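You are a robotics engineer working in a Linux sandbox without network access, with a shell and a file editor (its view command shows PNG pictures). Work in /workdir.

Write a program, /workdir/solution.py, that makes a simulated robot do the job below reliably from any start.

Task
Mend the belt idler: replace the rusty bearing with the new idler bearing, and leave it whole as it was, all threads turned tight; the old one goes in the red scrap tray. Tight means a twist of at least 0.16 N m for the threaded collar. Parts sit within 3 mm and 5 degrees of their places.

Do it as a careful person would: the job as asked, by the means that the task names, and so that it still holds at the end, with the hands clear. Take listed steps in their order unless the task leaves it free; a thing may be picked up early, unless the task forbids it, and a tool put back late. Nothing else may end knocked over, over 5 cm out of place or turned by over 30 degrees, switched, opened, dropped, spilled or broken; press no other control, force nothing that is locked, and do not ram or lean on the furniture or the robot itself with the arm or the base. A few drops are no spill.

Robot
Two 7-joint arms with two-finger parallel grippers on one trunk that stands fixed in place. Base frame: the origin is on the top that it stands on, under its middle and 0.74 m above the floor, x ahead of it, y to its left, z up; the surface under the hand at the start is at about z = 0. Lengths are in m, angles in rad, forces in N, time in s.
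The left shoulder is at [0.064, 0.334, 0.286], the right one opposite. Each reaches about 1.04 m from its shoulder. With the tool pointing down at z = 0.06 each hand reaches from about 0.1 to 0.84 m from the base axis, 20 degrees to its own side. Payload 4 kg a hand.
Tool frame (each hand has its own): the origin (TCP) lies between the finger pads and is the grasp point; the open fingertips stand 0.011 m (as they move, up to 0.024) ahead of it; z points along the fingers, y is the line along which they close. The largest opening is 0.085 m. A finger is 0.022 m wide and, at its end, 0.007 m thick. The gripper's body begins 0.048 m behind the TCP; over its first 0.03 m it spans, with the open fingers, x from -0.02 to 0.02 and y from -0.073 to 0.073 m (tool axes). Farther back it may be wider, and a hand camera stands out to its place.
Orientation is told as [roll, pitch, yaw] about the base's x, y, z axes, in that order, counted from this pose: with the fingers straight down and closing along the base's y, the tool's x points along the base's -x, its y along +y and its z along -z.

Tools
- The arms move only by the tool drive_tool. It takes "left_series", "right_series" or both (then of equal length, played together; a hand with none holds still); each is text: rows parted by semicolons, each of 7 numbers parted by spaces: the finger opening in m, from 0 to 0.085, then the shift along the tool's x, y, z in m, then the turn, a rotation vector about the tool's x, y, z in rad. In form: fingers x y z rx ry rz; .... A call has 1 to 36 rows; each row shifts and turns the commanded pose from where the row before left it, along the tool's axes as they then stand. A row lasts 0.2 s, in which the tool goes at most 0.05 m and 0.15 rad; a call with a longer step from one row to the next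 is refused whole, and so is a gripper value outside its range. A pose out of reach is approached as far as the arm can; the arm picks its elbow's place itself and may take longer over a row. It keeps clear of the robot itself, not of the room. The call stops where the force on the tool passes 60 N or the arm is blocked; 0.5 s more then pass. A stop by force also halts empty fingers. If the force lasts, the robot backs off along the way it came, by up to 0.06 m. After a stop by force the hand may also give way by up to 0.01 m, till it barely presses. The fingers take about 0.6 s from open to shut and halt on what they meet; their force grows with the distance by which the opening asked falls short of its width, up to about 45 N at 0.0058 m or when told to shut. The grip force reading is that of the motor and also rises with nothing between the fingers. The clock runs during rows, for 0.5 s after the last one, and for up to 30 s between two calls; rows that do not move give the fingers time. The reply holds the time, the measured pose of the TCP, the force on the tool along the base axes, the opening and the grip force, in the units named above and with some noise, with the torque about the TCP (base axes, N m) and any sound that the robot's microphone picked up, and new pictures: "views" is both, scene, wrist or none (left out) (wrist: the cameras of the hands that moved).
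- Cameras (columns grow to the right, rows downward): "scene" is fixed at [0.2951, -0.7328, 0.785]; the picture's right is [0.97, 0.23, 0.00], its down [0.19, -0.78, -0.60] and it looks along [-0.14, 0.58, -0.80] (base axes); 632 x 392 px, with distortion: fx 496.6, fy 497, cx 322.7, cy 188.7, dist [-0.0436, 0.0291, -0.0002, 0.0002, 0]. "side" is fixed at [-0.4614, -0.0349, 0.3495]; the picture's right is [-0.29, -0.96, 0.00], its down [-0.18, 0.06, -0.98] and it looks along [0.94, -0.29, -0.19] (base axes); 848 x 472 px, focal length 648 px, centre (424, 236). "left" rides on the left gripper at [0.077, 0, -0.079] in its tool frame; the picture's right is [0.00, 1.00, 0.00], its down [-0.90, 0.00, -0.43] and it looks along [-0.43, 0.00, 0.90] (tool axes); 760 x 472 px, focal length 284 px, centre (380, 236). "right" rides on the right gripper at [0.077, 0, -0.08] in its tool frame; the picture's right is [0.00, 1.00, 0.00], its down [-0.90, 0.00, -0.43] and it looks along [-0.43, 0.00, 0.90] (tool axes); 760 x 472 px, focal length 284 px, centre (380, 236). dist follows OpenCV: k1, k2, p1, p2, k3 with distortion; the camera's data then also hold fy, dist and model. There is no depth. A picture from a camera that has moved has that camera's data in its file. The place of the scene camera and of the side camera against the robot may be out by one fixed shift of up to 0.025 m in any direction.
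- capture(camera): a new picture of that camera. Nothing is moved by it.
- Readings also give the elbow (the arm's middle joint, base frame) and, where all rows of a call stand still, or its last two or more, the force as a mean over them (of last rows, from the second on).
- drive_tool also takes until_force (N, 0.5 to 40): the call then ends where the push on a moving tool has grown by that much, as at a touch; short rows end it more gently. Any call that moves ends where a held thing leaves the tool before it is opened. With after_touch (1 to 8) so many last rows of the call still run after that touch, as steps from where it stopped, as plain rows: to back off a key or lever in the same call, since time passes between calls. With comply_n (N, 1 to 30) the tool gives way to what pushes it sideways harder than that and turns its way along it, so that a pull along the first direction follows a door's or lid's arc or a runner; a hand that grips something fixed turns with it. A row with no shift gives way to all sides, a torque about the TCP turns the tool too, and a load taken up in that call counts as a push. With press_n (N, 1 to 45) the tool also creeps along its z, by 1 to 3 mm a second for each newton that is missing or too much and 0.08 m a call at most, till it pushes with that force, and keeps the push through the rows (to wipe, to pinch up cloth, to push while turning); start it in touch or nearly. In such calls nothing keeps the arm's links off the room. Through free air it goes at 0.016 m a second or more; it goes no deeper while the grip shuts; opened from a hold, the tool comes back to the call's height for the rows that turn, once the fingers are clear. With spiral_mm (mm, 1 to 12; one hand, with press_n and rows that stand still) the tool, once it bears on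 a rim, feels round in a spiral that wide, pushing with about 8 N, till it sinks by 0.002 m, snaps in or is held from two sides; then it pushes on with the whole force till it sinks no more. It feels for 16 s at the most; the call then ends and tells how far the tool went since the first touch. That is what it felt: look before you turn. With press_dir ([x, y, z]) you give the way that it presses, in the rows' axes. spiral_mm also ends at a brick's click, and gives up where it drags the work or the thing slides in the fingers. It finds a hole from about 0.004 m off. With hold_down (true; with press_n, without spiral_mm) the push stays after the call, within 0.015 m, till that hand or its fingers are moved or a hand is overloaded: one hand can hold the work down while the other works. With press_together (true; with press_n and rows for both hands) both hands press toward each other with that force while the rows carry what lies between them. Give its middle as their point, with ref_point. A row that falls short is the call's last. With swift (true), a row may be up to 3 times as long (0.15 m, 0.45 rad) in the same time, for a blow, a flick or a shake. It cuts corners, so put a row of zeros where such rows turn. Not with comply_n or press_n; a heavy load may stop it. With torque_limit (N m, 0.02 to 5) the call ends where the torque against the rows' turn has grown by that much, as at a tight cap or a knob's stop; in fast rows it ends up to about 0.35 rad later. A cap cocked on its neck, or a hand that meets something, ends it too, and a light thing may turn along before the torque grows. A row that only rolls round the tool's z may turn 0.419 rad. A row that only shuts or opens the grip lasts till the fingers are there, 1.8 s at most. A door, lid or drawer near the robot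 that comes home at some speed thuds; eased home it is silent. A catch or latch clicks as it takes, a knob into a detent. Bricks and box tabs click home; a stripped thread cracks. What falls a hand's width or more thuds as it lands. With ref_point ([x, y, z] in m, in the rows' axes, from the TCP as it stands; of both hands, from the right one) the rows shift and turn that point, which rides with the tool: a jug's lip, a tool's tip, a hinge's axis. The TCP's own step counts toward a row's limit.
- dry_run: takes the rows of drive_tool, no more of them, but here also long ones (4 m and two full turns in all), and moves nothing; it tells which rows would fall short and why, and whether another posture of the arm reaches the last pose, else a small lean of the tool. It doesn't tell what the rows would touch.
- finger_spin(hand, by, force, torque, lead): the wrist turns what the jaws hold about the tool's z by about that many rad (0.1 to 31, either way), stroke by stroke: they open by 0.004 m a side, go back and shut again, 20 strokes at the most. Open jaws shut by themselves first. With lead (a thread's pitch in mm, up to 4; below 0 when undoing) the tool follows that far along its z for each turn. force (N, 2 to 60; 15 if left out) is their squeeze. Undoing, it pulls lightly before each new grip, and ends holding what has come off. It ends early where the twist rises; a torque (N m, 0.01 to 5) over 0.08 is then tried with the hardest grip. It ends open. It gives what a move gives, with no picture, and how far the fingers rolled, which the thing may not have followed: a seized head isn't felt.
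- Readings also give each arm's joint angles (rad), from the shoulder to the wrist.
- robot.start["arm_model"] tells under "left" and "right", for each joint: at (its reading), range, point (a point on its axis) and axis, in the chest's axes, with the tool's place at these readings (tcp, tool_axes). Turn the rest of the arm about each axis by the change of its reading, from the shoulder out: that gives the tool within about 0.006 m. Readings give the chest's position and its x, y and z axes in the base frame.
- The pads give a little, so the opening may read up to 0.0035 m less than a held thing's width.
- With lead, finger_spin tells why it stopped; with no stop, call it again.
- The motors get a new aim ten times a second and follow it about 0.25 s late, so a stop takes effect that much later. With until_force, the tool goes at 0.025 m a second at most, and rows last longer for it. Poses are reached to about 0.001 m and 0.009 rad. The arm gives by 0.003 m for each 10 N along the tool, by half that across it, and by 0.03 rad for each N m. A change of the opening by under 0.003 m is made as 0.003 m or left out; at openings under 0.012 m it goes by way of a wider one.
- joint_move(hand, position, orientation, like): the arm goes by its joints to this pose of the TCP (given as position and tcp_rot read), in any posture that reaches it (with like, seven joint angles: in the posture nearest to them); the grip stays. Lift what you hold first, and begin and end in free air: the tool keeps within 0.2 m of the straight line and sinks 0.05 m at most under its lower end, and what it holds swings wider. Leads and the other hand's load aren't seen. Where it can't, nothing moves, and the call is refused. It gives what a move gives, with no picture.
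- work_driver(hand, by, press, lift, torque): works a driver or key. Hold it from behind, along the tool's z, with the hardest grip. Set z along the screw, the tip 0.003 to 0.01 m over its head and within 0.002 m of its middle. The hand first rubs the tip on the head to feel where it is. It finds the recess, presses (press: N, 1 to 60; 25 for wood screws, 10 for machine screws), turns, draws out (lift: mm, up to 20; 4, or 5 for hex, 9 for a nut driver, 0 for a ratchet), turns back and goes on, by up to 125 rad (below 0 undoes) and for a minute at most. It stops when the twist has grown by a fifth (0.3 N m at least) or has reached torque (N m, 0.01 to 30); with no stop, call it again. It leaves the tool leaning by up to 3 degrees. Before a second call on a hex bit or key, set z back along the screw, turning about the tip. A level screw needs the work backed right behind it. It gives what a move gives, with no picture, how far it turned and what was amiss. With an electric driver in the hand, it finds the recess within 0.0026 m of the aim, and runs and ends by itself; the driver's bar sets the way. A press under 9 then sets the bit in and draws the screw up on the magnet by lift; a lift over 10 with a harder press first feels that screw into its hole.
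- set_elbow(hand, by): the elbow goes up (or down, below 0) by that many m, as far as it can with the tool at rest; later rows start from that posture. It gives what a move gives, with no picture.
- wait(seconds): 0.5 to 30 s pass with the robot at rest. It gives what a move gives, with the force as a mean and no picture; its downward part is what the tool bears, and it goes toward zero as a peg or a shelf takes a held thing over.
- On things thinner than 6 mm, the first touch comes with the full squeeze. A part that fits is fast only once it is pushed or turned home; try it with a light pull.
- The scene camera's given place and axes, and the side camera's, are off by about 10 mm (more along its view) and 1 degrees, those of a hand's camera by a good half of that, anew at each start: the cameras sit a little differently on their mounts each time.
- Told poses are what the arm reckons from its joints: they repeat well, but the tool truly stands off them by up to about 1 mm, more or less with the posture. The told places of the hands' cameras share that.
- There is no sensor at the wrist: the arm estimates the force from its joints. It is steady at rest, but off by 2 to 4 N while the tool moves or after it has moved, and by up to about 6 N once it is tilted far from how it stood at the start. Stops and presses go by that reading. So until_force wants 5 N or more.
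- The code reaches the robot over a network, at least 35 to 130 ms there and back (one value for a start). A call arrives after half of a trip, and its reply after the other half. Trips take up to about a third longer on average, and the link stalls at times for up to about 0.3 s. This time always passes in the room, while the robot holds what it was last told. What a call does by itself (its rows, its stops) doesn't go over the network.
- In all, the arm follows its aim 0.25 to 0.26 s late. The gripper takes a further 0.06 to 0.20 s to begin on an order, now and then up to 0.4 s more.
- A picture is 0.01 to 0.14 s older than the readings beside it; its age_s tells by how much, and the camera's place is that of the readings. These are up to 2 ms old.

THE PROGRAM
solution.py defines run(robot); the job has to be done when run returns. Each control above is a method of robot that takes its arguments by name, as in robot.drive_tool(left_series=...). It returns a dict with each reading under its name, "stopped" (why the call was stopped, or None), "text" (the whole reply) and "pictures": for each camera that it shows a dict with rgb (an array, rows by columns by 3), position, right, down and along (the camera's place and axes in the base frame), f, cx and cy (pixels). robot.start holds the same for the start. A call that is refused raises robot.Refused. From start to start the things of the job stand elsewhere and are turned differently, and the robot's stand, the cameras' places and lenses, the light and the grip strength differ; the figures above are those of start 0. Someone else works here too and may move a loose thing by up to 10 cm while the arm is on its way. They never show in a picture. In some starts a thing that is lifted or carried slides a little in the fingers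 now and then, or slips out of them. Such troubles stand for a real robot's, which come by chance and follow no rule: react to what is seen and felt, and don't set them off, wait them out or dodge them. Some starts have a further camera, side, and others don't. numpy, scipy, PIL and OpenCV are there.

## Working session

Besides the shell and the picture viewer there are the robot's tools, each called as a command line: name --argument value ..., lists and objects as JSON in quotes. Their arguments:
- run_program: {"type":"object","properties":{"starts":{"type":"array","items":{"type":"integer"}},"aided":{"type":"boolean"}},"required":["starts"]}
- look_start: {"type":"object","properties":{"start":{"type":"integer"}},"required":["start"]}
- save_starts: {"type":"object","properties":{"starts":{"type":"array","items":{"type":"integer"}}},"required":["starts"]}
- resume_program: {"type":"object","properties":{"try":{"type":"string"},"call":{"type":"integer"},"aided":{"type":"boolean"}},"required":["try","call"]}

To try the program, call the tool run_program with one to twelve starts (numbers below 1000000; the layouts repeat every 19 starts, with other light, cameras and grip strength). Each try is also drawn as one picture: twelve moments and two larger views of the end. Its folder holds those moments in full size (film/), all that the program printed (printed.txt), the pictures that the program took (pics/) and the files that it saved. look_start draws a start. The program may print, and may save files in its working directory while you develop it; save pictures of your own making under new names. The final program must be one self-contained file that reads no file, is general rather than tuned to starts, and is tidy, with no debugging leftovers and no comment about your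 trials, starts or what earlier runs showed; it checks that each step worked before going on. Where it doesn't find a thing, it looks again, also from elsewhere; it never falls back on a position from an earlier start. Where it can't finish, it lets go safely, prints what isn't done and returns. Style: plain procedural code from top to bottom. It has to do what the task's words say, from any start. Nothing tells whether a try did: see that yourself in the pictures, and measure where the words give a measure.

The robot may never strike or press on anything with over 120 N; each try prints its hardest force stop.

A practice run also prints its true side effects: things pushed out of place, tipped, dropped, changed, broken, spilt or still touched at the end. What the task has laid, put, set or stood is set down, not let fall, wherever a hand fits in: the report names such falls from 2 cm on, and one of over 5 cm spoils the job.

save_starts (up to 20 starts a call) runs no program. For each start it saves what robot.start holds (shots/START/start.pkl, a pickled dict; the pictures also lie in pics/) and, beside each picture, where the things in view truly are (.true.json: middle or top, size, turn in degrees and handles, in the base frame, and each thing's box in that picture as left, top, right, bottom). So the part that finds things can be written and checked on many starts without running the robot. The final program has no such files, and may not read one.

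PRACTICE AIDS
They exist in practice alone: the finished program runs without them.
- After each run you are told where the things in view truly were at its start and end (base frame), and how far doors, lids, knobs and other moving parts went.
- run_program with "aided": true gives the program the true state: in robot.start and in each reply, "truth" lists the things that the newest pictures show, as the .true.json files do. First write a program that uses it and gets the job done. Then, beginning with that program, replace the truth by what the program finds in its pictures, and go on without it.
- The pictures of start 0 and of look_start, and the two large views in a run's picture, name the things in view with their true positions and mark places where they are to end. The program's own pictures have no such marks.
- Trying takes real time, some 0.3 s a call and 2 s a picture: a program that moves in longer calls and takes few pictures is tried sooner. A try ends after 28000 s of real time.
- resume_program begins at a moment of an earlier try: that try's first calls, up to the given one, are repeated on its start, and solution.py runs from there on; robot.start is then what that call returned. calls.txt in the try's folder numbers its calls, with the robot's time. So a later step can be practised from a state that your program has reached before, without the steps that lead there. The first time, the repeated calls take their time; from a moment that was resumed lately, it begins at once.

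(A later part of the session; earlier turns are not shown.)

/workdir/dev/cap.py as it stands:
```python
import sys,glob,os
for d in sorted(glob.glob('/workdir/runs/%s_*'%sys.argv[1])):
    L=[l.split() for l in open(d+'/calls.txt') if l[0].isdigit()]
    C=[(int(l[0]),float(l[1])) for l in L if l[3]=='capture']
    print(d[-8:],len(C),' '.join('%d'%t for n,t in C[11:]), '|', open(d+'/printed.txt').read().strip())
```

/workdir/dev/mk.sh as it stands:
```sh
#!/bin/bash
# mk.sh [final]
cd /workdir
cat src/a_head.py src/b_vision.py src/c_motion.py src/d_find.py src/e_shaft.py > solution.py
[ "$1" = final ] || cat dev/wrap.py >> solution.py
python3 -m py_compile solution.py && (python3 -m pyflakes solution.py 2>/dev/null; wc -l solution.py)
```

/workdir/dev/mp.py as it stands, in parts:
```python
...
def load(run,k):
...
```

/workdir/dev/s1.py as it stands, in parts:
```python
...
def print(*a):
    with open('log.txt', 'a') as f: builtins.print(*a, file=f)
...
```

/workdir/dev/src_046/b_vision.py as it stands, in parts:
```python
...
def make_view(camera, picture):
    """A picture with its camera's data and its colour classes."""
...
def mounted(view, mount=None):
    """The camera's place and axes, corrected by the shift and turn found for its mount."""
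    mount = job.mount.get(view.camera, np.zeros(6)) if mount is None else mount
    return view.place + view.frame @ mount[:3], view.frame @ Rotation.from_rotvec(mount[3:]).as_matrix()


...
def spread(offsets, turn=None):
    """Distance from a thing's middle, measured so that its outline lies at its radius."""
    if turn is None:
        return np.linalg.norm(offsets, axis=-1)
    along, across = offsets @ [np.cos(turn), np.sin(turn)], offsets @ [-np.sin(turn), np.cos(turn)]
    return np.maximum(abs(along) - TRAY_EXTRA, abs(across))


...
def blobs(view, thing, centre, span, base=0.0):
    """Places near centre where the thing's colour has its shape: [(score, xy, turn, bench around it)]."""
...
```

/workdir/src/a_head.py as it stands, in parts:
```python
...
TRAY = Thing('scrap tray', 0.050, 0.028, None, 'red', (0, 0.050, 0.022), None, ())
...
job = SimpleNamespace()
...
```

```bash
cd /workdir && grep -n -B12 -A4 "swing False" runs/047_start125/log.txt | cut -c1-200 | head -70
```

```text
226-  > put left cap [0.2000 -0.1360] 1.0000
227-    > lean_over left cap [0.2000 -0.1360]
228-    < lean_over None 
229-  < put False idl(306 -261 8|0) pul(226 -255 64|0) idl(226 -255 80|0) col(288 -173 7|0) cap(276 -311 47|0) rus(226 -255 48|0) tra(365 -424 14|0)
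230-  > put left cap [0.1560 -0.0880] 1.0000
231-    > lean_over left cap [0.1560 -0.0880]
232-      #158 l t226 200.5 -205.5 150.2 y2.86 l0.00 w4.0 q0.3,-0.2,1.1 F 0 -4 -2 T-0.12 o16.8/37    
233-      #159 l t227 143.7 -90.7 170.7 y-2.93 l0.00 w4.5 q0.5,-0.2,1.0 F -1 -2 -2 T-0.19 o16.8/36    
234-      #160 l t228 142.8 -90.8 169.5 y-2.92 l-0.00 w4.5 q0.5,-0.2,1.0 F -1 -0 -1 T0.00 o16.8/37    
235-      > swing left 1.0000
236-        #161 l t231 143.0 -90.7 169.2 y-2.92 l0.33 w5.2 q0.0,0.4,1.0 F 1 -1 -1 T-0.07 o16.8/38 {'hand': 'left', 'position': [0.1428, -0.0908, 0.1695], 'orientation': [0, np.float64(0.3306666666666
237-        #162 l t233 142.6 -90.8 169.0 y-2.92 l0.66 w5.5 q0.0,0.6,1.2 F 4 1 -2 T-0.12 o16.8/37 {'hand': 'left', 'position': [0.1428, -0.0908, 0.1695], 'orientation': [0, np.float64(0.66533333333333
238:      < swing False 
239-    < lean_over None 
240-  < put False idl(306 -261 8|0) pul(226 -255 64|0) idl(226 -255 80|0) col(288 -173 7|0) cap(153 -88 154|38) rus(226 -255 48|0) tra(365 -424 14|0)
241-  > put left cap [0.1680 -0.0040] 1.0000
242-    > lean_over left cap [0.1680 -0.0040]
--
245-  > put left cap [0.1800 -0.1080] 1.0000
246-    > lean_over left cap [0.1800 -0.1080]
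247-      #163 l t234 142.6 -90.9 170.4 y-2.92 l0.67 w5.5 q0.0,0.6,1.2 F 4 2 -1 T-0.01 o16.8/37    
248-      > swing left 0.0000
249-        #164 l t236 142.6 -90.5 170.2 y-2.92 l0.33 w5.2 q-0.0,0.4,1.0 F 1 -3 -1 T0.02 o16.8/37 {'hand': 'left', 'position': [0.1426, -0.0909, 0.1704], 'orientation': [0, np.float64(0.3325), np.flo
250-        #165 l t238 142.1 -90.7 170.0 y-2.92 l-0.00 w4.7 q-0.0,0.0,0.9 F -1 1 -1 T0.08 o16.8/37 {'hand': 'left', 'position': [0.1426, -0.0909, 0.1704], 'orientation': [0, np.float64(0.0), np.float
251-      < swing True 
252-      #167 l t239 166.9 -108.3 170.1 y-3.10 l0.00 w4.5 q-0.0,0.0,1.0 F -1 1 -0 T-0.02 o16.8/37    
253-      #168 l t240 166.7 -108.5 170.4 y-3.11 l0.00 w4.5 q-0.0,0.0,1.0 F -1 1 1 T-0.10 o16.8/36    
254-      > swing left 1.0000
255-        #169 l t242 166.5 -108.9 170.5 y-3.10 l0.34 w5.0 q0.0,0.4,0.9 F 1 -2 -1 T-0.03 o16.8/37 {'hand': 'left', 'position': [0.1667, -0.1085, 0.1704], 'orientation': [0, np.float64(0.334), np.flo
256-        #170 l t244 166.6 -108.8 170.4 y-3.11 l0.67 w5.4 q0.0,0.7,1.1 F 2 -1 -2 T-0.04 o16.8/37 {'hand': 'left', 'position': [0.1667, -0.1085, 0.1704], 'orientation': [0, np.float64(0.667), np.flo
257:      < swing False 
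258-    < lean_over None 
259-  < put False idl(306 -261 8|0) pul(226 -255 64|0) idl(226 -255 80|0) col(288 -173 7|0) cap(177 -108 156|38) rus(226 -255 48|0) tra(365 -424 14|0)
260-  > put left cap [0.1600 -0.0520] 1.0000
261-    > lean_over left cap [0.1600 -0.0520]
--
369-      < put False idl(306 -261 8|0) pul(226 -255 64|0) idl(226 -255 80|0) col(288 -173 7|0) cap(161 -54 50|89) rus(226 -255 48|0) tra(365 -424 14|0)
370-      > put left cap [0.3360 -0.2080] 1.0000
371-        > lean_over left cap [0.3360 -0.2080]
372-        < lean_over None 
373-      < put False idl(306 -261 8|0) pul(226 -255 64|0) idl(226 -255 80|0) col(288 -173 7|0) cap(161 -54 50|89) rus(226 -255 48|0) tra(365 -424 14|0)
374-      > put left cap [0.1960 -0.1040] 1.0000
375-        > lean_over left cap [0.1960 -0.1040]
376-          #236 l t332 181.9 -105.9 170.1 y-3.07 l0.01 w4.6 q-0.1,0.1,1.0 F 1 1 -0 T-0.12 o17.1/37    
377-          #237 l t333 183.4 -104.4 169.6 y-3.06 l-0.00 w4.6 q-0.1,0.1,1.0 F -1 -0 -1 T-0.03 o17.1/37    
378-          > swing left 1.0000
379-            #238 l t335 183.2 -104.2 169.6 y-3.06 l0.33 w5.0 q0.0,0.4,0.9 F -0 -1 -3 T0.09 o17.1/37 {'hand': 'left', 'position': [0.1834, -0.1044, 0.1696], 'orientation': [0, np.float64(0.33266666
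380-            #239 l t337 183.4 -104.8 170.3 y-3.07 l0.67 w5.4 q0.0,0.7,1.1 F 2 -1 -2 T0.18 o17.1/36 {'hand': 'left', 'position': [0.1834, -0.1044, 0.1696], 'orientation': [0, np.float64(0.666333333
381:          < swing False 
382-        < lean_over None 
383-      < put False idl(306 -261 8|0) pul(226 -255 64|0) idl(226 -255 80|0) col(288 -173 7|0) cap(194 -104 156|51) rus(226 -255 48|0) tra(365 -424 14|0)
384-      > put left cap [0.1840 -0.0320] 1.0000
385-        > lean_over left cap [0.1840 -0.0320]
--
392-      > put left cap [0.1560 -0.0880] 1.0000
393-        > lean_over left cap [0.1560 -0.0880]
394-          #240 l t338 183.6 -104.3 170.0 y-3.07 l0.67 w5.4 q0.0,0.7,1.1 F 2 -2 -1 T0.06 o17.1/37    
395-          > swing left 0.0000
396-            #241 l t340 183.4 -104.0 170.2 y-3.06 l0.33 w5.0 q-0.0,0.4,0.9 F 1 1 -3 T0.02 o17.1/37 {'hand': 'left', 'position': [0.1836, -0.1043, 0.17], 'orientation': [0, np.float64(0.3335), np.f
397-            #242 l t342 184.0 -104.8 170.1 y-3.06 l-0.00 w4.5 q-0.0,0.0,1.0 F -3 -2 -1 T-0.07 o17.1/37 {'hand': 'left', 'position': [0.1836, -0.1043, 0.17], 'orientation': [0, np.float64(0.0), np.
398-          < swing True 
399-          #244 l t344 142.5 -90.0 169.5 y-2.92 l0.00 w4.7 q0.0,-0.0,0.9 F 1 0 -1 T-0.02 o17.1/37    
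400-          #245 l t345 142.0 -91.4 170.4 y-2.93 l0.00 w4.7 q0.0,-0.0,0.9 F 0 -2 -2 T-0.04 o17.1/37    
401-          > swing left 1.0000
402-            #246 l t347 142.0 -91.8 170.0 y-2.93 l0.34 w5.2 q0.0,0.4,1.0 F 1 -1 -1 T-0.01 o17.1/37 {'hand': 'left', 'position': [0.142, -0.0914, 0.1704], 'orientation': [0, np.float64(0.3353333333
403-            #247 l t348 141.6 -91.7 170.2 y-2.93 l0.67 w5.5 q0.0,0.6,1.2 F 3 0 -2 T-0.08 o17.1/37 {'hand': 'left', 'position': [0.142, -0.0914, 0.1704], 'orientation': [0, np.float64(0.66766666666
404:          < swing False 
405-        < lean_over None 
406-      < put False idl(306 -261 8|0) pul(226 -255 64|0) idl(226 -255 80|0) col(288 -173 7|0) cap(152 -89 156|51) rus(226 -255 48|0) tra(365 -424 14|0)
407-      > put left cap [0.1680 -0.0040] 1.0000
```

```bash
cd /workdir && sed -n 284,420p runs/047_start62/log.txt | grep -v "lean_over None\|put False\|> lean_over" | cut -c1-210
```

```text
  > put left cap [0.1200 0.0520] 1.0000
  > put left cap [0.0560 -0.2040] 1.0000
  > put left cap [0.4000 -0.2720] 1.0000
  > put left cap [0.1040 -0.1600] 1.0000
  > put left cap [0.0680 -0.0960] 1.0000
  > put left cap [0.0120 -0.1280] 1.0000
  > put left cap [0.0440 -0.1720] 1.0000
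  > put left cap [0.0840 -0.1880] 1.0000
  > put left cap [0.1360 -0.1440] 1.0000
      #181 l t263 122.6 -143.6 170.6 y3.08 l0.00 w4.6 q-0.2,0.1,1.0 F 1 1 1 T0.19 o16.8/31    
      #182 l t263 122.3 -142.6 169.4 y3.07 l0.00 w4.6 q-0.2,0.1,1.0 F 0 -1 0 T0.16 o16.8/31    
      > swing left 1.0000
        #183 l t265 121.9 -142.4 170.0 y3.07 l0.33 w4.9 q0.0,0.4,1.0 F 0 0 0 T0.14 o16.8/32 {'hand': 'left', 'position': [0.1223, -0.1426, 0.1694], 'orientation': [0, np.float64(0.3333333333333333), np.float64(
      < swing False 
  > put left cap [0.0240 -0.2000] 1.0000
  > put left cap [-0.0200 -0.1400] 1.0000
  > put left cap [0.0120 -0.1720] 1.0000
      #185 l t268 99.9 -152.0 169.7 y2.27 l0.25 w4.2 q-0.3,0.4,0.8 F 0 -1 2 T0.20 o0.0/26  the held thing left the tool; the commanded pose i ['heard: thud'] 
      TRAVEL none left [0.0256 -0.1735 0.1700 -0.1066 0.0000] 1
< park False 
> fetch collar
  > take collar
    > hover left collar [0.3040 -0.2280] 0.0000
      #187 l t271 194.1 -199.5 117.8 y1.67 l0.13 w3.3 q-0.5,0.4,0.8 F -0 -2 2 T0.14 o46.0/0    
      #188 l t273 193.3 -199.6 117.9 y1.67 l0.13 w3.0 q-0.0,-0.0,0.8 F 0 -0 1 T0.14 o46.0/0 {'hand': 'left', 'by': 0.2}   
      #189 l t275 305.0 -227.9 67.0 y1.07 l0.00 w2.3 q-0.2,0.1,1.0 F 1 -2 3 T0.03 o46.0/0    
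      #190 l t276 303.3 -227.8 65.3 y1.07 l0.00 w2.3 q-0.2,0.1,1.0 F 0 -1 2 T0.15 o46.0/0    
    < hover [0.3040 -0.2280 0.0262 1.0744 0.0000] 
    #191 pic 16 idl(188 -327 8|0) pul(226 -255 64|0) idl(226 -255 80|0) col(303 -229 7|0) cap(225 -186 9|90) tra(389 -488 14|0)
    > pick left collar [0.3037 -0.2287 0.0262 1.0744 0.0000]
      #192 l t277 303.7 -229.1 47.8 y1.07 l-0.00 w2.3 q-0.2,0.2,1.0 F 1 -0 2 T0.14 o46.0/0    
      #193 l t279 304.0 -228.2 24.6 y1.07 l-0.00 w2.3 q-0.2,0.2,1.0 F 0 -0 1 T0.09 o46.0/0 {'until_force': 8}   
      #194 l t280 303.5 -228.3 24.6 y1.07 l-0.00 w2.3 q-0.2,0.2,1.0 F -0 -0 2 T0.00 o29.3/32    
      #195 l t281 303.6 -228.2 66.9 y1.07 l-0.00 w2.3 q-0.2,0.2,1.0 F 0 -1 1 T0.20 o29.3/32    
    < pick True 
  < take (left,0.0000) idl(188 -327 8|0) pul(226 -255 64|0) idl(226 -255 80|0) col(303 -228 49|0) cap(225 -186 9|90) tra(389 -488 14|0)
< fetch None 
> park left collar 1.0000
  > put left collar [0.3200 -0.2920] 1.0000
  > put left collar [0.2920 -0.3040] 1.0000
  > put left collar [0.3240 -0.2600] 1.0000
  > put left collar [0.3480 -0.2800] 1.0000
  > put left collar [0.2960 -0.2720] 1.0000
  > put left collar [0.3040 -0.2360] 1.0000
  > put left collar [0.2840 -0.2120] 1.0000
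  > put left collar [0.2600 -0.1920] 1.0000
  > put left collar [0.3760 -0.2680] 1.0000
  > put left collar [0.3520 -0.2480] 1.0000
  > put left collar [0.2600 -0.3160] 1.0000
  > put left collar [0.1120 -0.1240] 1.0000
  > put left collar [0.1440 -0.1200] 1.0000
      #197 l t284 239.1 -199.2 119.2 y1.75 l0.00 w3.0 q0.0,-0.0,1.0 F 1 -2 1 T0.03 o29.3/32    
      #198 l t286 170.0 -153.2 142.7 y2.56 l0.00 w3.8 q0.2,-0.1,1.0 F 0 -1 1 T0.26 o29.3/31    
      #199 l t288 130.2 -119.5 169.3 y3.09 l-0.00 w4.3 q0.3,-0.2,1.0 F 1 1 -1 T0.04 o29.3/32    
      #200 l t289 130.3 -119.6 170.1 y3.09 l-0.00 w4.3 q0.3,-0.2,1.0 F -0 0 0 T0.08 o29.3/31    
      > swing left 1.0000
        #201 l t292 130.3 -119.6 170.0 y3.10 l0.33 w5.0 q0.0,0.4,1.0 F 1 0 0 T0.25 o29.3/32 {'hand': 'left', 'position': [0.1303, -0.1196, 0.1701], 'orientation': [0, np.float64(0.332), np.float64(3.093)], 'lik
        #202 l t293 130.4 -119.3 169.6 y3.10 l0.67 w5.4 q0.0,0.7,1.1 F -0 -0 -0 T0.03 o29.3/32 {'hand': 'left', 'position': [0.1303, -0.1196, 0.1701], 'orientation': [0, np.float64(0.666), np.float64(3.093)], '
      < swing False 
```

View /workdir/runs/047_start62/film.png

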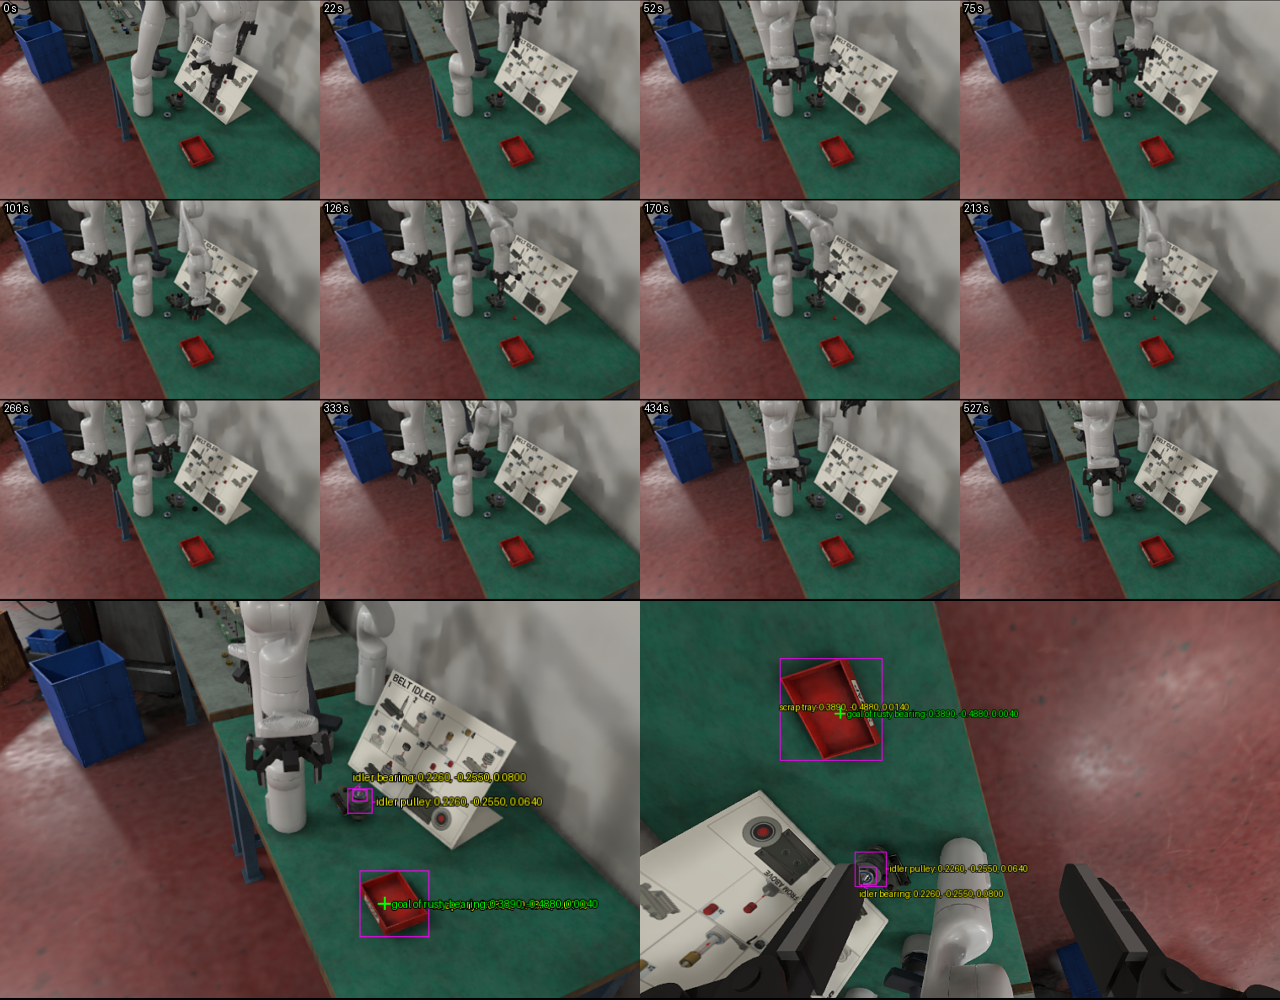

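```bash
cd /workdir && cp -r src dev/src_047 && dev/mk.sh && awk 'length>120' src/*.py | wc -l
```

```text
1287 solution.py
0
```

run_program --starts '[127,130,131,132]'

```text
start 127: the program ran to its end; ended at 689 s after 451 calls; force stops 0; side effects: none; picture: runs/048_start127/film.png
truly, at the start (base frame, m): idler bearing middle [0.212, 0.03, 0.008], turned 80.0 degrees; idler pulley middle [0.18, 0.06, 0.064], turned -90.0 degrees; idler bearing middle [0.18, 0.06, 0.08], turned -90.0 degrees; threaded collar middle [0.18, 0.06, 0.095], turned -90.0 degrees; grease cap middle [0.18, 0.06, 0.111], turned -90.0 degrees; red scrap tray top [0.305, -0.131, 0.004], turned 100.0 degrees; leaflet middle [0.494, 0.049, 0.133], turned -92.0 degrees; scrap tray middle [0.305, -0.131, 0.014], turned 100.0 degrees
truly, at the end (base frame, m): idler bearing middle [0.18, 0.06, 0.048], turned 155.0 degrees; idler pulley middle [0.18, 0.06, 0.064], turned -104.0 degrees; idler bearing middle [0.18, 0.06, 0.08], turned -87.0 degrees; threaded collar middle [0.18, 0.06, 0.095], turned -178.0 degrees; grease cap middle [0.18, 0.06, 0.111], turned -90.0 degrees; rusty bearing middle [0.301, -0.117, 0.012], turned 5.0 degrees; red scrap tray top [0.305, -0.131, 0.004], turned 100.0 degrees; scrap tray middle [0.305, -0.131, 0.014], turned 100.0 degrees; leaflet middle [0.494, 0.049, 0.133], turned -92.0 degrees

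start 130: the program ran to its end; ended at 742 s after 498 calls; force stops 0; side effects: none; picture: runs/048_start130/film.png
truly, at the start (base frame, m): idler bearing middle [0.074, 0.045, 0.008], turned -7.0 degrees; idler pulley middle [0.18, 0.06, 0.064], turned -90.0 degrees; idler bearing middle [0.18, 0.06, 0.08], turned -90.0 degrees; threaded collar middle [0.18, 0.06, 0.095], turned -90.0 degrees; grease cap middle [0.18, 0.06, 0.111], turned -90.0 degrees; rusty bearing middle [0.18, 0.06, 0.048], turned -90.0 degrees; red scrap tray top [0.246, -0.095, 0.004], turned 100.0 degrees; leaflet middle [0.496, 0.149, 0.133], turned -86.0 degrees; scrap tray middle [0.246, -0.095, 0.014], turned 100.0 degrees
truly, at the end (base frame, m): idler bearing middle [0.18, 0.06, 0.048], turned -27.0 degrees; idler pulley middle [0.18, 0.06, 0.064], turned -91.0 degrees; idler bearing middle [0.18, 0.06, 0.08], turned -78.0 degrees; threaded collar middle [0.18, 0.06, 0.095], turned 161.0 degrees; grease cap middle [0.18, 0.06, 0.111], turned 59.0 degrees; rusty bearing middle [0.247, -0.093, 0.012], turned -130.0 degrees; red scrap tray top [0.246, -0.095, 0.004], turned 100.0 degrees; scrap tray middle [0.246, -0.095, 0.014], turned 100.0 degrees; leaflet middle [0.496, 0.149, 0.133], turned -86.0 degrees

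start 131: the program ran to its end; ended at 639 s after 429 calls; force stops 0; side effects: none; picture: runs/048_start131/film.png
truly, at the start (base frame, m): idler bearing middle [0.146, 0.006, 0.008], turned -116.0 degrees; idler pulley middle [0.18, 0.06, 0.064], turned -90.0 degrees; idler bearing middle [0.18, 0.06, 0.08], turned -90.0 degrees; threaded collar middle [0.18, 0.06, 0.095], turned -90.0 degrees; grease cap middle [0.18, 0.06, 0.111], turned -90.0 degrees; red scrap tray top [0.317, -0.11, 0.004], turned 97.0 degrees; leaflet middle [0.501, 0.062, 0.133], turned -87.0 degrees; scrap tray middle [0.317, -0.11, 0.014], turned 97.0 degrees
truly, at the end (base frame, m): idler bearing middle [0.18, 0.06, 0.048], turned -73.0 degrees; idler pulley middle [0.18, 0.06, 0.064], turned -94.0 degrees; idler bearing middle [0.18, 0.06, 0.08], turned -67.0 degrees; threaded collar middle [0.18, 0.06, 0.095], turned -164.0 degrees; grease cap middle [0.18, 0.06, 0.111], turned -91.0 degrees; rusty bearing middle [0.316, -0.1, 0.012], turned 5.0 degrees; red scrap tray top [0.317, -0.11, 0.004], turned 97.0 degrees; scrap tray middle [0.317, -0.11, 0.014], turned 97.0 degrees; leaflet middle [0.501, 0.062, 0.133], turned -87.0 degrees

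start 132: the program ran to its end; ended at 706 s after 477 calls; force stops 0; side effects: none; picture: runs/048_start132/film.png
truly, at the start (base frame, m): idler bearing middle [0.12, -0.051, 0.008], turned 42.0 degrees; idler pulley middle [0.07, -0.11, 0.064], turned 90.0 degrees; idler bearing middle [0.07, -0.11, 0.08], turned 90.0 degrees; threaded collar middle [0.07, -0.11, 0.095], turned 90.0 degrees; grease cap middle [0.07, -0.11, 0.111], turned 90.0 degrees; red scrap tray top [0.12, 0.17, 0.004], turned 90.0 degrees
truly, at the end (base frame, m): idler bearing middle [0.07, -0.11, 0.048], turned -56.0 degrees; idler pulley middle [0.07, -0.11, 0.064], turned 87.0 degrees; idler bearing middle [0.07, -0.11, 0.08], turned 75.0 degrees; threaded collar middle [0.07, -0.11, 0.095], turned 10.0 degrees; grease cap middle [0.07, -0.11, 0.111], turned 89.0 degrees; rusty bearing middle [0.125, 0.177, 0.012], turned -33.0 degrees; red scrap tray top [0.12, 0.17, 0.004], turned 90.0 degrees; scrap tray middle [0.12, 0.17, 0.014], turned 90.0 degrees
```

```bash
cd /workdir; python3 dev/cap.py 048; grep "blocked\|passed its limit\|TRAVEL\|Traceback\|left the tool\|thud" runs/048*/log.txt | cut -c1-220; cat runs/048*/printed.txt | head; grep "> search\|> shift_out\|> find" runs/048*/log.txt | cut -c1-150
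```

```text
start127 26 91 204 244 286 340 357 362 369 373 379 442 474 512 652 687 | 
start130 30 89 196 200 243 283 332 352 359 368 399 416 464 493 530 667 672 688 706 739 | 
start131 22 86 194 237 281 333 347 397 426 464 604 636 | 
start132 28 87 193 237 284 334 344 351 360 376 426 461 500 632 668 672 690 703 | 
runs/048_start127/log.txt:      > search new [0.2171 -0.0394]
runs/048_start127/log.txt:        > find new [0.2171 -0.0394]
runs/048_start127/log.txt:      > search new [0.2133 -0.0374]
runs/048_start127/log.txt:        > find new [0.2133 -0.0374]
runs/048_start127/log.txt:  > search rusty [0.2993 -0.1161]
runs/048_start127/log.txt:    > find rusty [0.2993 -0.1161]
runs/048_start130/log.txt:      > search new [0.0734 0.0448]
runs/048_start130/log.txt:        > find new [0.0734 0.0448]
runs/048_start130/log.txt:  > search rusty [0.2448 -0.0939]
runs/048_start130/log.txt:    > find rusty [0.2448 -0.0939]
runs/048_start131/log.txt:  > search rusty [0.3177 -0.1000]
runs/048_start131/log.txt:    > find rusty [0.3177 -0.1000]
runs/048_start132/log.txt:  > search rusty [0.2520 0.0200]
runs/048_start132/log.txt:    > find rusty [0.2520 0.0200]
runs/048_start132/log.txt:  > search rusty [0.1306 0.1754]
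runs/048_start132/log.txt:    > find rusty [0.1306 0.1754]
```

View /workdir/runs/048_start127/film.png

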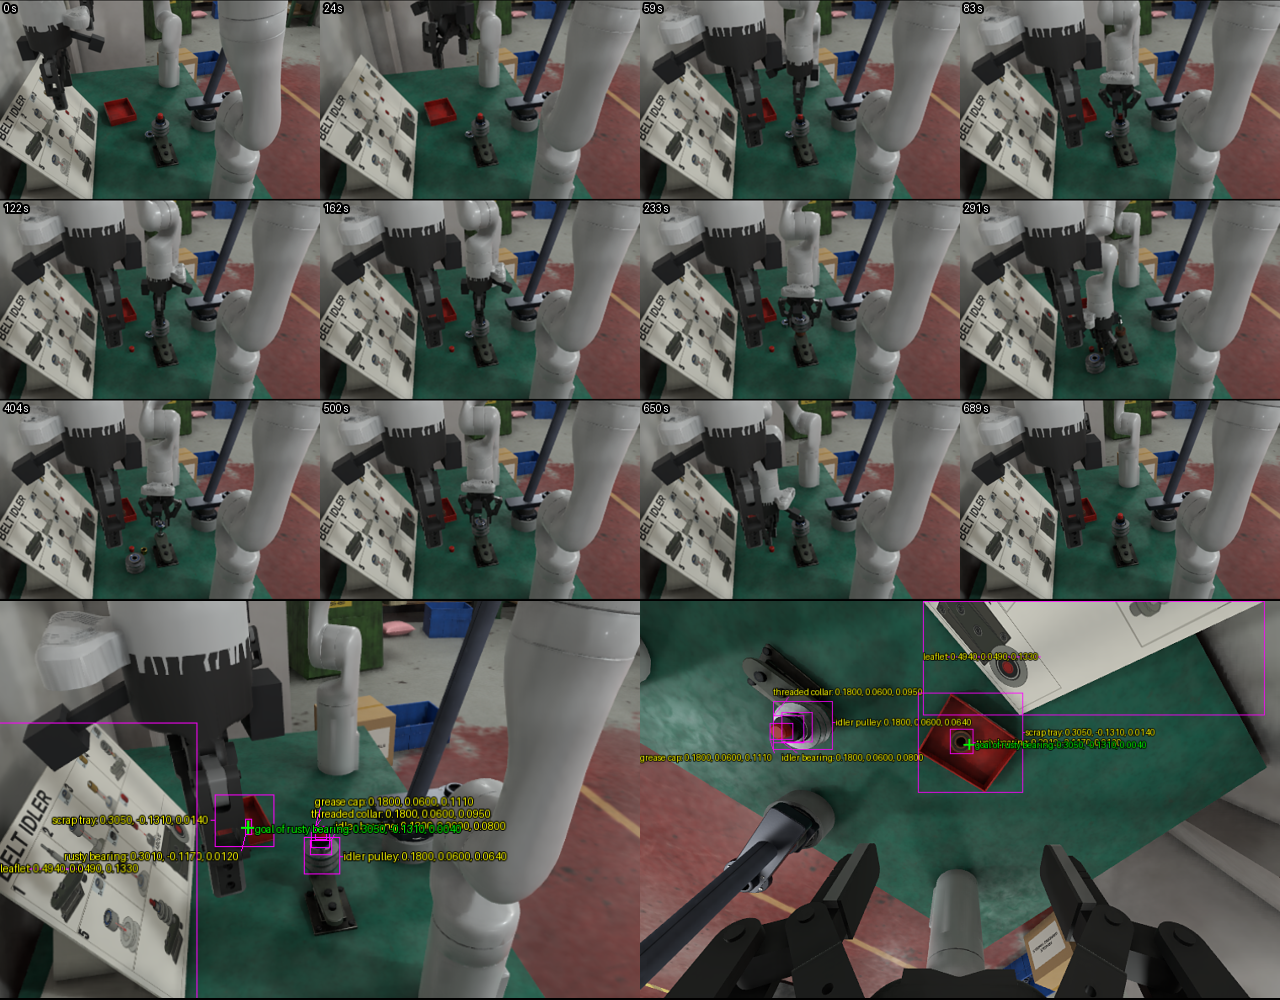

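```bash
cd /workdir && cat dev/vw.py | head -40; ls runs | tail -60 | tr '\n' ' '; ls runs/048_start127
```

```text
# vw.py run i j k ... -> view/vw.png montage of saved views
import sys,pickle,cv2,numpy as np
V=pickle.load(open('/workdir/runs/%s/views.pkl'%sys.argv[1],'rb'))
ims=[]
for i in sys.argv[2:]:
    im=cv2.imdecode(V[int(i)]['rgb'],1)[:,:,::-1].copy()
    im=cv2.resize(im,(760,472))
    cv2.putText(im,'%s %s n%d'%(i,V[int(i)]['hand'],V[int(i)]['n']),(5,20),0,0.6,(255,255,255),2)
    ims.append(im)
if len(ims)>1:
    while len(ims)%2: ims.append(ims[0]*0)
    ims=[np.hstack(ims[k:k+2]) for k in range(0,len(ims),2)]
cv2.imwrite('/workdir/view/vw.png',np.vstack(ims))
034_start111 034_start112 034_start113 034_start114 034_start115 034_start116 034_start117 034_start118 034_start119 035_start111 036_start111 037_start100 037_start109 037_start111 037_start116 038_start120 038_start121 038_start122 038_start123 038_start124 038_start125 038_start126 038_start127 038_start128 038_start129 039_start100 039_start116 039_start125 039_start127 040_start125 041_start116 042_start116 042_start125 043_start125 044_start100 044_start116 044_start125 044_start41 044_start42 044_start55 045_start100 045_start116 045_start125 045_start41 045_start42 045_start55 046_start125 046_start42 046_start55 046_start62 047_start116 047_start125 047_start15 047_start42 047_start55 047_start62 048_start127 048_start130 048_start131 048_start132 calls.txt
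film
film.png
log.txt
pics
printed.txt
solution.py
views.pkl
```

```bash
cd /workdir && cat dev/t27.py; cat dev/cap.py; nproc
```

```text
import sys; sys.argv=sys.argv[:1]
exec(open('/workdir/dev/mp.py').read().split("if __name__")[0])
import glob,time
from multiprocessing import Pool
runs={}
for f in sorted(glob.glob('/workdir/runs/02[1678]*/views.pkl')):
    r=f.split('/')[-2]; runs[int(r.split('start')[1])%19]=r
def go(item):
    lay,r=item
    V=pickle.load(open('/workdir/runs/%s/views.pkl'%r,'rb'))
    k=max(range(min(len(V),30)),key=lambda k:len(V[k]['at']))
    load(r,k); out=[]
    for part in (CAP,COLLAR,PULLEY):
        at=job.at.pop(part,None); hand=job.main; res='NONE'; t=time.time()
        for n,xy in enumerate(free_places(part,False)):
            if not bench_stances(hand,part,xy,0.0): continue
            pose=next((pose for pose in bench_stances(hand, part, xy, TIPPING) if can_tip(hand, part, pose)), None)
            if pose is None: continue
            res='n%d (%.2f %.2f) d%.2f r%.2f tw%.1f %.0fs'%(n,*xy,spread(xy-job.axis),polar(hand,xy)[0],pose[3]-polar(hand,xy)[1]-np.pi,time.time()-t); break
        if at is not None: job.at[part]=at
        out.append(res)
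    return '%2d %s %s ax(%.2f %.2f) %d | '%(lay,r,job.main[0],*job.axis,len(job.at))+' | '.join(out)
for l in Pool(4).map(go,sorted(runs.items())): print(l)
import sys,glob,os
for d in sorted(glob.glob('/workdir/runs/%s_*'%sys.argv[1])):
    L=[l.split() for l in open(d+'/calls.txt') if l[0].isdigit()]
    C=[(int(l[0]),float(l[1])) for l in L if l[3]=='capture']
    print(d[-8:],len(C),' '.join('%d'%t for n,t in C[11:]), '|', open(d+'/printed.txt').read().strip())
2
```

```bash
cd /workdir && cat dev/mp.py | head -40; cat > dev/t29.py <<'E'
import sys; sys.argv=sys.argv[:1]
exec(open('/workdir/dev/mp.py').read().split("if __name__")[0])
import glob,re
from multiprocessing import Pool
runs={}
for f in sorted(glob.glob('/workdir/runs/0*/views.pkl')):
    r=f.split('/')[-2]
    if 'start' not in r: continue
    L=open(f.replace('views.pkl','log.txt')).read()
    if 'tra(' in L and '> survey' in L and r[:3]>='021': runs[int(r.split('start')[1])]=r
print(len(runs))
def go(item):
    st,r=item
    V=pickle.load(open('/workdir/runs/%s/views.pkl'%r,'rb'))
    tr=None
    for v in V:
        for t in v['truth'] or []:
            if t['name']=='scrap tray': tr=np.array(t['centre'][:2])
        if tr is not None: break
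    ks=[k for k in range(len(V)) if 'scrap tray' in V[k]['at']]
    if not ks: return ''
    k=ks[0]
    job.mount=V[k]['mount']; job.at={}; job.axis=V[k]['axis']
    out=[]
    for i in range(min(len(V),20)):
        p=dict(V[i]); p['rgb']=cv2.imdecode(p['rgb'],1)
        view=make_view(p['hand'],p)
        b=[x for x in blobs(view,TRAY,job.axis,0.45) if x[0]>0.6 and x[3]>0.25]
        if b:
            s,xy,turn,bench=b[0]; eye=mounted(view)[0]
            out.append((i,p['hand'] in job.mount,s,bench,spread(xy-tr),spread(eye[:2]-xy)/eye[2],eye[2],*(xy-tr),*(eye[:2]-xy)))
    return r,k,spread(V[k]['at']['scrap tray'][:2]-tr),out
R=[x for x in Pool(2).map(go,sorted(runs.items())) if x]
pickle.dump(R,open('/workdir/dev/tray.pkl','wb'))
for r,k,e,out in R: print(r,k,'%.0f'%(1000*e),' '.join('%d%s:s%.2f,e%.0f,a%.1f'%(o[0],'' if o[1] else '*',o[2],1000*o[4],o[5]) for o in out))
E
timeout 550 python3 dev/t29.py | cut -c1-260
```

```text
# rebuild the map of a run up to view k
import sys,pickle,cv2,numpy as np
src=''.join(open('/workdir/src/%s.py'%n).read() for n in 'a_head b_vision c_motion d_find e_shaft'.split())
exec(src)
ALL={t.name:t for t in (CAP,COLLAR,UPPER,PULLEY,SPACER,RUSTY,NEW,TRAY)}
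def load(run,k):
    V=pickle.load(open('/workdir/runs/%s/views.pkl'%run,'rb'))
    job.mount=V[k]['mount']; job.axis=V[k]['axis']; job.at={ALL[n]:v for n,v in V[k]['at'].items()}
    job.free=np.zeros((len(LEVELS),*GRID.shape[:2]),bool); job.bench=job.free[:1].copy()
    job.views=[]
    for p in V[:k+1]:
        p=dict(p,rgb=cv2.imdecode(p['rgb'],1)); v=make_view(p['hand'],p); carve(v); job.views.append(v)
    job.main=min(SIDE, key=lambda hand: abs(polar(hand, job.axis)[0] - 0.47))
    return V
def draw(extra=()):
    top=heights(); bench=job.bench[0]
    im=cv2.applyColorMap((np.clip(top/0.28,0,1)**.5*255).astype(np.uint8),cv2.COLORMAP_JET).copy()
    im[top==0]=(90,90,90); im[(top==0)&bench]=(255,255,255)
    im=cv2.resize(im,None,fx=3,fy=3,interpolation=cv2.INTER_NEAREST)
    px=lambda xy: tuple(int(v) for v in (np.round((xy[:2]-GRID[0,0])/CELL*3)+1)[::-1])
    for h in SIDE:
        for r in (0.27,0.69): cv2.circle(im,px(SHOULDER[h]),int(r/CELL*3),(255,0,255) if h=='left' else (0,160,0),1)
    for xy,c in extra: cv2.circle(im,px(xy),4,c,-1)
    return im[::-1,::-1][60:690,200:1100].copy()
if __name__=='__main__':
    load(sys.argv[1],int(sys.argv[2]))
    P=[p for p in free_places(RUSTY,True) if bench_stances(job.main,RUSTY,p,0.0)]
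    print(np.round(P,3).tolist())
    cv2.imwrite('/workdir/view/map.png',draw([(p,(0,0,0)) for p in P]))
44
021_start0 11 2 0:s0.73,e1,a0.7 1*:s0.97,e1,a0.1 3*:s0.95,e8,a0.2 4:s0.97,e1,a0.4 5:s0.96,e2,a0.1 6:s0.92,e1,a0.1 7:s0.97,e2,a0.4 8:s0.75,e2,a0.7 9:s0.85,e4,a0.6 10:s0.84,e4,a0.5 14:s0.75,e4,a0.5 15:s0.85,e2,a0.6 16:s0.83,e2,a0.6 17:s0.63,e1,a0.5
021_start1 11 5 0:s1.00,e2,a0.2 1*:s0.72,e17,a1.0 2:s0.94,e2,a0.4 3*:s0.70,e7,a0.7 4:s0.80,e8,a1.0 5:s0.80,e8,a1.0 10:s0.73,e5,a0.9 11:s0.71,e19,a1.4 17:s0.66,e1,a0.2
021_start2 11 2 0:s0.98,e1,a0.1 1*:s0.78,e1,a0.7 2:s0.98,e1,a0.3 3*:s0.92,e3,a0.5 4:s0.79,e2,a0.8 5:s0.79,e3,a0.8 10:s0.75,e2,a0.7 12:s0.62,e9,a1.9 17:s0.70,e3,a0.5
026_start3 11 3 0:s0.96,e3,a0.2 1*:s0.66,e12,a0.8 2:s0.95,e6,a0.4 3*:s0.81,e5,a0.7 4:s0.77,e3,a0.9 5:s0.81,e3,a1.0 10:s0.62,e3,a0.9
026_start4 11 3 5:s0.69,e13,a0.8 6:s0.61,e13,a1.4 9:s0.62,e6,a1.4 10:s0.71,e3,a1.0
026_start5 11 7 5:s0.71,e13,a0.8 10:s0.70,e7,a1.0 16*:s0.79,e2,a0.6
021_start6 11 2 0:s0.74,e2,a0.5 1*:s0.91,e6,a0.2 3*:s0.90,e2,a0.1 4:s0.88,e2,a0.2 5:s0.86,e5,a0.3 6:s0.77,e2,a0.5 8:s0.75,e5,a0.6 9:s0.71,e6,a0.8 10:s0.76,e2,a0.6 11:s0.61,e15,a0.9 14:s0.75,e30,a1.8 15:s0.71,e5,a0.6 16:s0.72,e6,a0.7 18:s0.71,e9,a1.3 19:s0.62,e
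021_start7 11 3 3*:s0.87,e3,a0.7 4:s0.67,e4,a0.2 5:s0.94,e3,a0.5 7:s0.61,e3,a0.4 8:s0.87,e4,a0.5 9:s0.65,e11,a0.9 10:s0.85,e3,a0.6 14:s0.69,e0,a0.8 17:s0.62,e3,a0.8
021_start10 11 13 0:s0.92,e3,a0.3 1*:s0.86,e7,a0.6 2:s0.94,e3,a0.1 4:s0.75,e10,a0.7 6:s0.64,e6,a1.0 7:s0.68,e6,a1.2 8:s0.77,e13,a0.9 11:s0.63,e14,a1.1 14:s0.75,e13,a1.0 19:s0.64,e13,a0.9
026_start11 11 11 3*:s0.68,e16,a0.7 5:s0.70,e1,a0.7 6:s0.67,e16,a1.1 8:s0.65,e7,a0.8 9:s0.73,e16,a1.2 10:s0.63,e11,a0.8
026_start14 11 7 5:s0.66,e13,a0.8 6:s0.63,e17,a1.4 9:s0.70,e13,a1.5 10:s0.70,e7,a1.0
047_start15 11 7 3*:s0.66,e4,a0.7 5:s0.63,e13,a0.8 9:s0.74,e11,a1.5 10:s0.70,e7,a1.0
022_start16 11 1 0:s0.96,e2,a0.1 1*:s0.88,e4,a0.5 2:s1.00,e2,a0.2 3*:s0.78,e4,a0.5 4:s0.79,e4,a0.6 5:s0.76,e7,a0.7 6:s0.65,e5,a0.7 7:s0.78,e8,a1.0 8:s0.79,e8,a0.8 10:s0.78,e1,a0.4
026_start18 11 2 0:s0.99,e2,a0.2 1*:s0.78,e8,a1.0 2:s0.93,e2,a0.5 3*:s0.78,e2,a0.8 4:s0.79,e2,a0.9 5:s0.80,e2,a0.9 7:s0.77,e2,a1.4 10:s0.62,e2,a1.0 17:s0.80,e2,a1.1
025_start40 11 1 0:s0.97,e4,a0.1 1*:s0.73,e11,a0.7 2:s0.97,e4,a0.3 3*:s0.92,e9,a0.5 4:s0.78,e4,a0.8 5:s0.79,e10,a0.8 10:s0.75,e1,a0.8 15:s0.69,e2,a0.5 18:s0.70,e2,a0.9 19:s0.70,e2,a0.9
045_start41 11 6 0:s0.93,e4,a0.2 2:s0.93,e3,a0.4 3*:s0.91,e11,a0.6 4:s0.75,e0,a1.0 5:s0.80,e6,a1.0 16:s0.61,e3,a1.0
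047_start42 11 10 5:s0.62,e8,a0.8 9:s0.70,e18,a1.5 10:s0.68,e10,a0.9 15:s0.60,e34,a2.3
025_start46 11 5 0:s0.98,e2,a0.1 1*:s0.71,e18,a0.6 2:s0.97,e2,a0.2 4:s0.74,e2,a0.7 5:s0.73,e10,a0.7 6:s0.72,e7,a0.8 7:s0.71,e7,a1.2 8:s0.73,e5,a1.0 10:s0.71,e5,a0.5 11:s0.71,e15,a1.0
022_start47 11 3 0:s0.96,e2,a0.3 1*:s0.68,e14,a0.6 2:s0.96,e2,a0.0 4:s0.86,e6,a0.6 5:s0.69,e13,a0.7 6:s0.77,e1,a0.9 7:s0.66,e5,a1.1 8:s0.70,e3,a0.8 11:s0.75,e16,a1.2 15:s0.66,e1,a0.5
022_start49 11 5 3*:s0.70,e5,a0.8 5:s0.72,e2,a0.6 6:s0.68,e17,a1.0 9:s0.65,e11,a1.1 10:s0.64,e5,a0.8
025_start50 11 4 0:s0.74,e3,a0.5 1*:s0.89,e3,a0.3 3*:s0.89,e4,a0.0 4:s0.90,e0,a0.3 5:s0.85,e3,a0.2 6:s0.79,e0,a0.4 7:s0.61,e3,a0.2 8:s0.79,e3,a0.6 9:s0.67,e4,a0.8 10:s0.74,e4,a0.6 11:s0.71,e15,a1.1 13:s0.62,e17,a0.9 15:s0.63,e0,a0.5 17:s0.75,e3,a0.5 18:s0.78,e
027_start51 11 13 0:s0.93,e2,a0.3 1*:s0.86,e7,a0.6 2:s0.99,e2,a0.1 4:s0.85,e10,a0.7 7:s0.63,e8,a1.3 8:s0.81,e13,a0.9 12:s0.67,e12,a1.1 14:s0.71,e26,a1.6 18:s0.62,e24,a1.5
025_start52 11 2 5:s0.68,e13,a0.8 9:s0.68,e5,a1.5 10:s0.71,e2,a1.0
047_start55 11 7 0:s0.88,e3,a0.3 1*:s0.80,e3,a0.6 2:s0.94,e2,a0.0 4:s0.78,e11,a0.7 5:s0.65,e24,a0.8 7:s0.62,e4,a1.2 8:s0.74,e7,a0.9 11:s0.77,e12,a0.9 12:s0.68,e7,a1.0 14:s0.73,e11,a1.1 15:s0.90,e3,a0.5 16:s0.73,e6,a0.3 17:s0.67,e2,a0.8 19:s0.84,e2,a0.6
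025_start57 11 7 0:s0.72,e9,a0.7 1*:s0.97,e4,a0.1 3*:s0.98,e5,a0.2 4:s0.93,e5,a0.4 5:s0.96,e2,a0.1 6:s0.89,e1,a0.2 7:s0.96,e2,a0.3 8:s0.74,e9,a0.7 9:s0.83,e7,a0.6 10:s0.80,e7,a0.6 11:s0.62,e14,a0.5
025_start58 11 5 0:s1.00,e2,a0.2 1*:s0.69,e20,a1.0 2:s0.87,e2,a0.5 3*:s0.69,e7,a0.7 4:s0.80,e11,a1.0 5:s0.79,e8,a1.0 8:s0.63,e17,a1.5 10:s0.70,e5,a0.9 11:s0.61,e25,a1.5 12:s0.60,e31,a1.8 18:s0.74,e20,a1.4 19:s0.75,e20,a1.4
028_start61 11 19 5:s0.63,e13,a0.8 9:s0.65,e3,a1.4 10:s0.71,e2,a1.0
047_start62 11 13 5:s0.64,e10,a0.8 10:s0.69,e13,a0.9
028_start63 11 1 0:s0.74,e1,a0.5 1*:s0.87,e8,a0.2 3*:s0.88,e8,a0.1 4:s0.88,e2,a0.2 5:s0.88,e1,a0.2 6:s0.79,e1,a0.4 8:s0.74,e1,a0.6 9:s0.70,e6,a0.8 10:s0.74,e1,a0.6 11:s0.76,e13,a1.1 14:s0.67,e14,a0.8 16:s0.60,e17,a1.3
028_start64 11 4 3*:s0.87,e5,a0.7 4:s0.69,e3,a0.2 5:s0.92,e0,a0.5 6:s0.84,e3,a0.7 7:s0.63,e3,a0.4 8:s0.89,e0,a0.4 9:s0.65,e13,a0.9 10:s0.80,e4,a0.6
027_start65 11 5 0:s0.96,e1,a0.1 1*:s0.74,e14,a0.8 2:s0.96,e2,a0.2 3*:s0.63,e17,a0.5 4:s0.71,e7,a0.7 5:s0.72,e16,a0.8 6:s0.67,e10,a0.9 7:s0.72,e16,a1.1 8:s0.68,e12,a1.0 10:s0.69,e5,a0.5 12:s0.87,e18,a1.1 17:s0.65,e23,a1.2 19:s0.76,e19,a1.1
027_start66 11 1 0:s0.95,e1,a0.2 1*:s0.93,e4,a0.5 2:s0.95,e1,a0.0 4:s0.81,e4,a0.6 5:s0.73,e4,a0.9 6:s0.75,e4,a1.0 8:s0.65,e4,a0.8 11:s0.81,e19,a1.3 12:s0.79,e8,a0.9
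027_start69 11 3 0:s0.74,e3,a0.5 1*:s0.91,e4,a0.3 3*:s0.92,e7,a0.0 4:s0.89,e0,a0.3 5:s0.83,e3,a0.3 6:s0.77,e3,a0.5 8:s0.79,e0,a0.6 9:s0.66,e9,a0.9 10:s0.72,e3,a0.6 11:s0.72,e18,a1.1
027_start73 11 3 0:s0.98,e1,a0.1 1*:s0.81,e3,a0.5 2:s0.98,e1,a0.2 3*:s0.77,e6,a0.5 4:s0.81,e3,a0.6 5:s0.79,e6,a0.7 6:s0.74,e3,a0.7 7:s0.80,e2,a1.0 8:s0.80,e4,a0.8 10:s0.82,e3,a0.4 11:s0.67,e18,a1.3 12:s0.70,e5,a0.6 14:s0.74,e12,a0.9 16:s0.66,e4,a0.5
028_start76 11 7 0:s0.74,e10,a0.7 1*:s0.96,e4,a0.1 3*:s0.96,e3,a0.2 4:s0.93,e4,a0.4 5:s0.93,e3,a0.1 6:s0.88,e1,a0.2 7:s0.90,e4,a0.4 8:s0.73,e9,a0.7 9:s0.80,e7,a0.7 10:s0.79,e7,a0.6
028_start77 11 2 0:s1.00,e3,a0.2 1*:s0.70,e17,a0.9 2:s0.92,e3,a0.4 3*:s0.75,e12,a0.7 4:s0.80,e2,a1.0 5:s0.81,e2,a0.9 10:s0.77,e2,a0.9 11:s0.63,e28,a1.4 18:s0.66,e20,a1.4
028_start78 11 6 0:s0.91,e3,a0.1 1*:s0.71,e3,a0.7 2:s0.98,e3,a0.3 3*:s0.86,e9,a0.5 4:s0.79,e6,a0.8 5:s0.80,e6,a0.9 10:s0.74,e6,a0.8
028_start79 11 2 0:s0.96,e2,a0.1 1*:s0.65,e9,a0.8 2:s0.95,e5,a0.4 3*:s0.82,e2,a0.7 4:s0.78,e5,a0.9 5:s0.81,e2,a0.9 10:s0.64,e2,a0.9 12:s0.78,e26,a1.4 16:s0.61,e35,a1.6 19:s0.73,e23,a1.4
045_start100 11 6 3*:s0.62,e14,a0.9 5:s0.67,e13,a0.8 6:s0.62,e17,a1.4 9:s0.73,e10,a1.5 10:s0.70,e6,a1.0
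037_start109 11 13 5:s0.67,e11,a0.8 9:s0.64,e12,a1.5 10:s0.70,e13,a1.0
037_start111 11 1 0:s0.98,e2,a0.1 1*:s0.78,e6,a0.5 2:s0.97,e1,a0.2 3*:s0.74,e5,a0.5 4:s0.91,e7,a0.6 5:s0.79,e7,a0.7 6:s0.85,e4,a0.7 7:s0.80,e4,a0.9 8:s0.81,e4,a0.7 10:s0.91,e1,a0.4 11:s0.61,e19,a1.1 15:s0.76,e16,a0.9 17:s0.84,e6,a0.7 19:s0.62,e13,a0.9
047_start116 11 3 0:s0.94,e2,a0.1 1*:s0.76,e4,a0.7 2:s0.96,e2,a0.4 3*:s0.85,e8,a0.5 4:s0.79,e3,a0.9 5:s0.79,e5,a0.9 10:s0.73,e3,a0.8 16:s0.82,e2,a0.8 17:s0.71,e16,a0.8 18:s0.62,e16,a1.4
047_start125 11 5 3*:s0.72,e12,a0.7 5:s0.68,e8,a0.6 6:s0.70,e18,a1.0 8:s0.63,e10,a0.8 9:s0.66,e20,a1.2 10:s0.64,e5,a0.8
039_start127 11 16 0:s0.98,e3,a0.2 1*:s0.79,e12,a0.6 2:s0.98,e0,a0.1 4:s0.83,e13,a0.7 6:s0.63,e6,a1.0 7:s0.77,e8,a1.2 8:s0.80,e16,a0.9 12:s0.68,e13,a1.0 14:s0.67,e16,a0.8 18:s0.70,e19,a0.9
```

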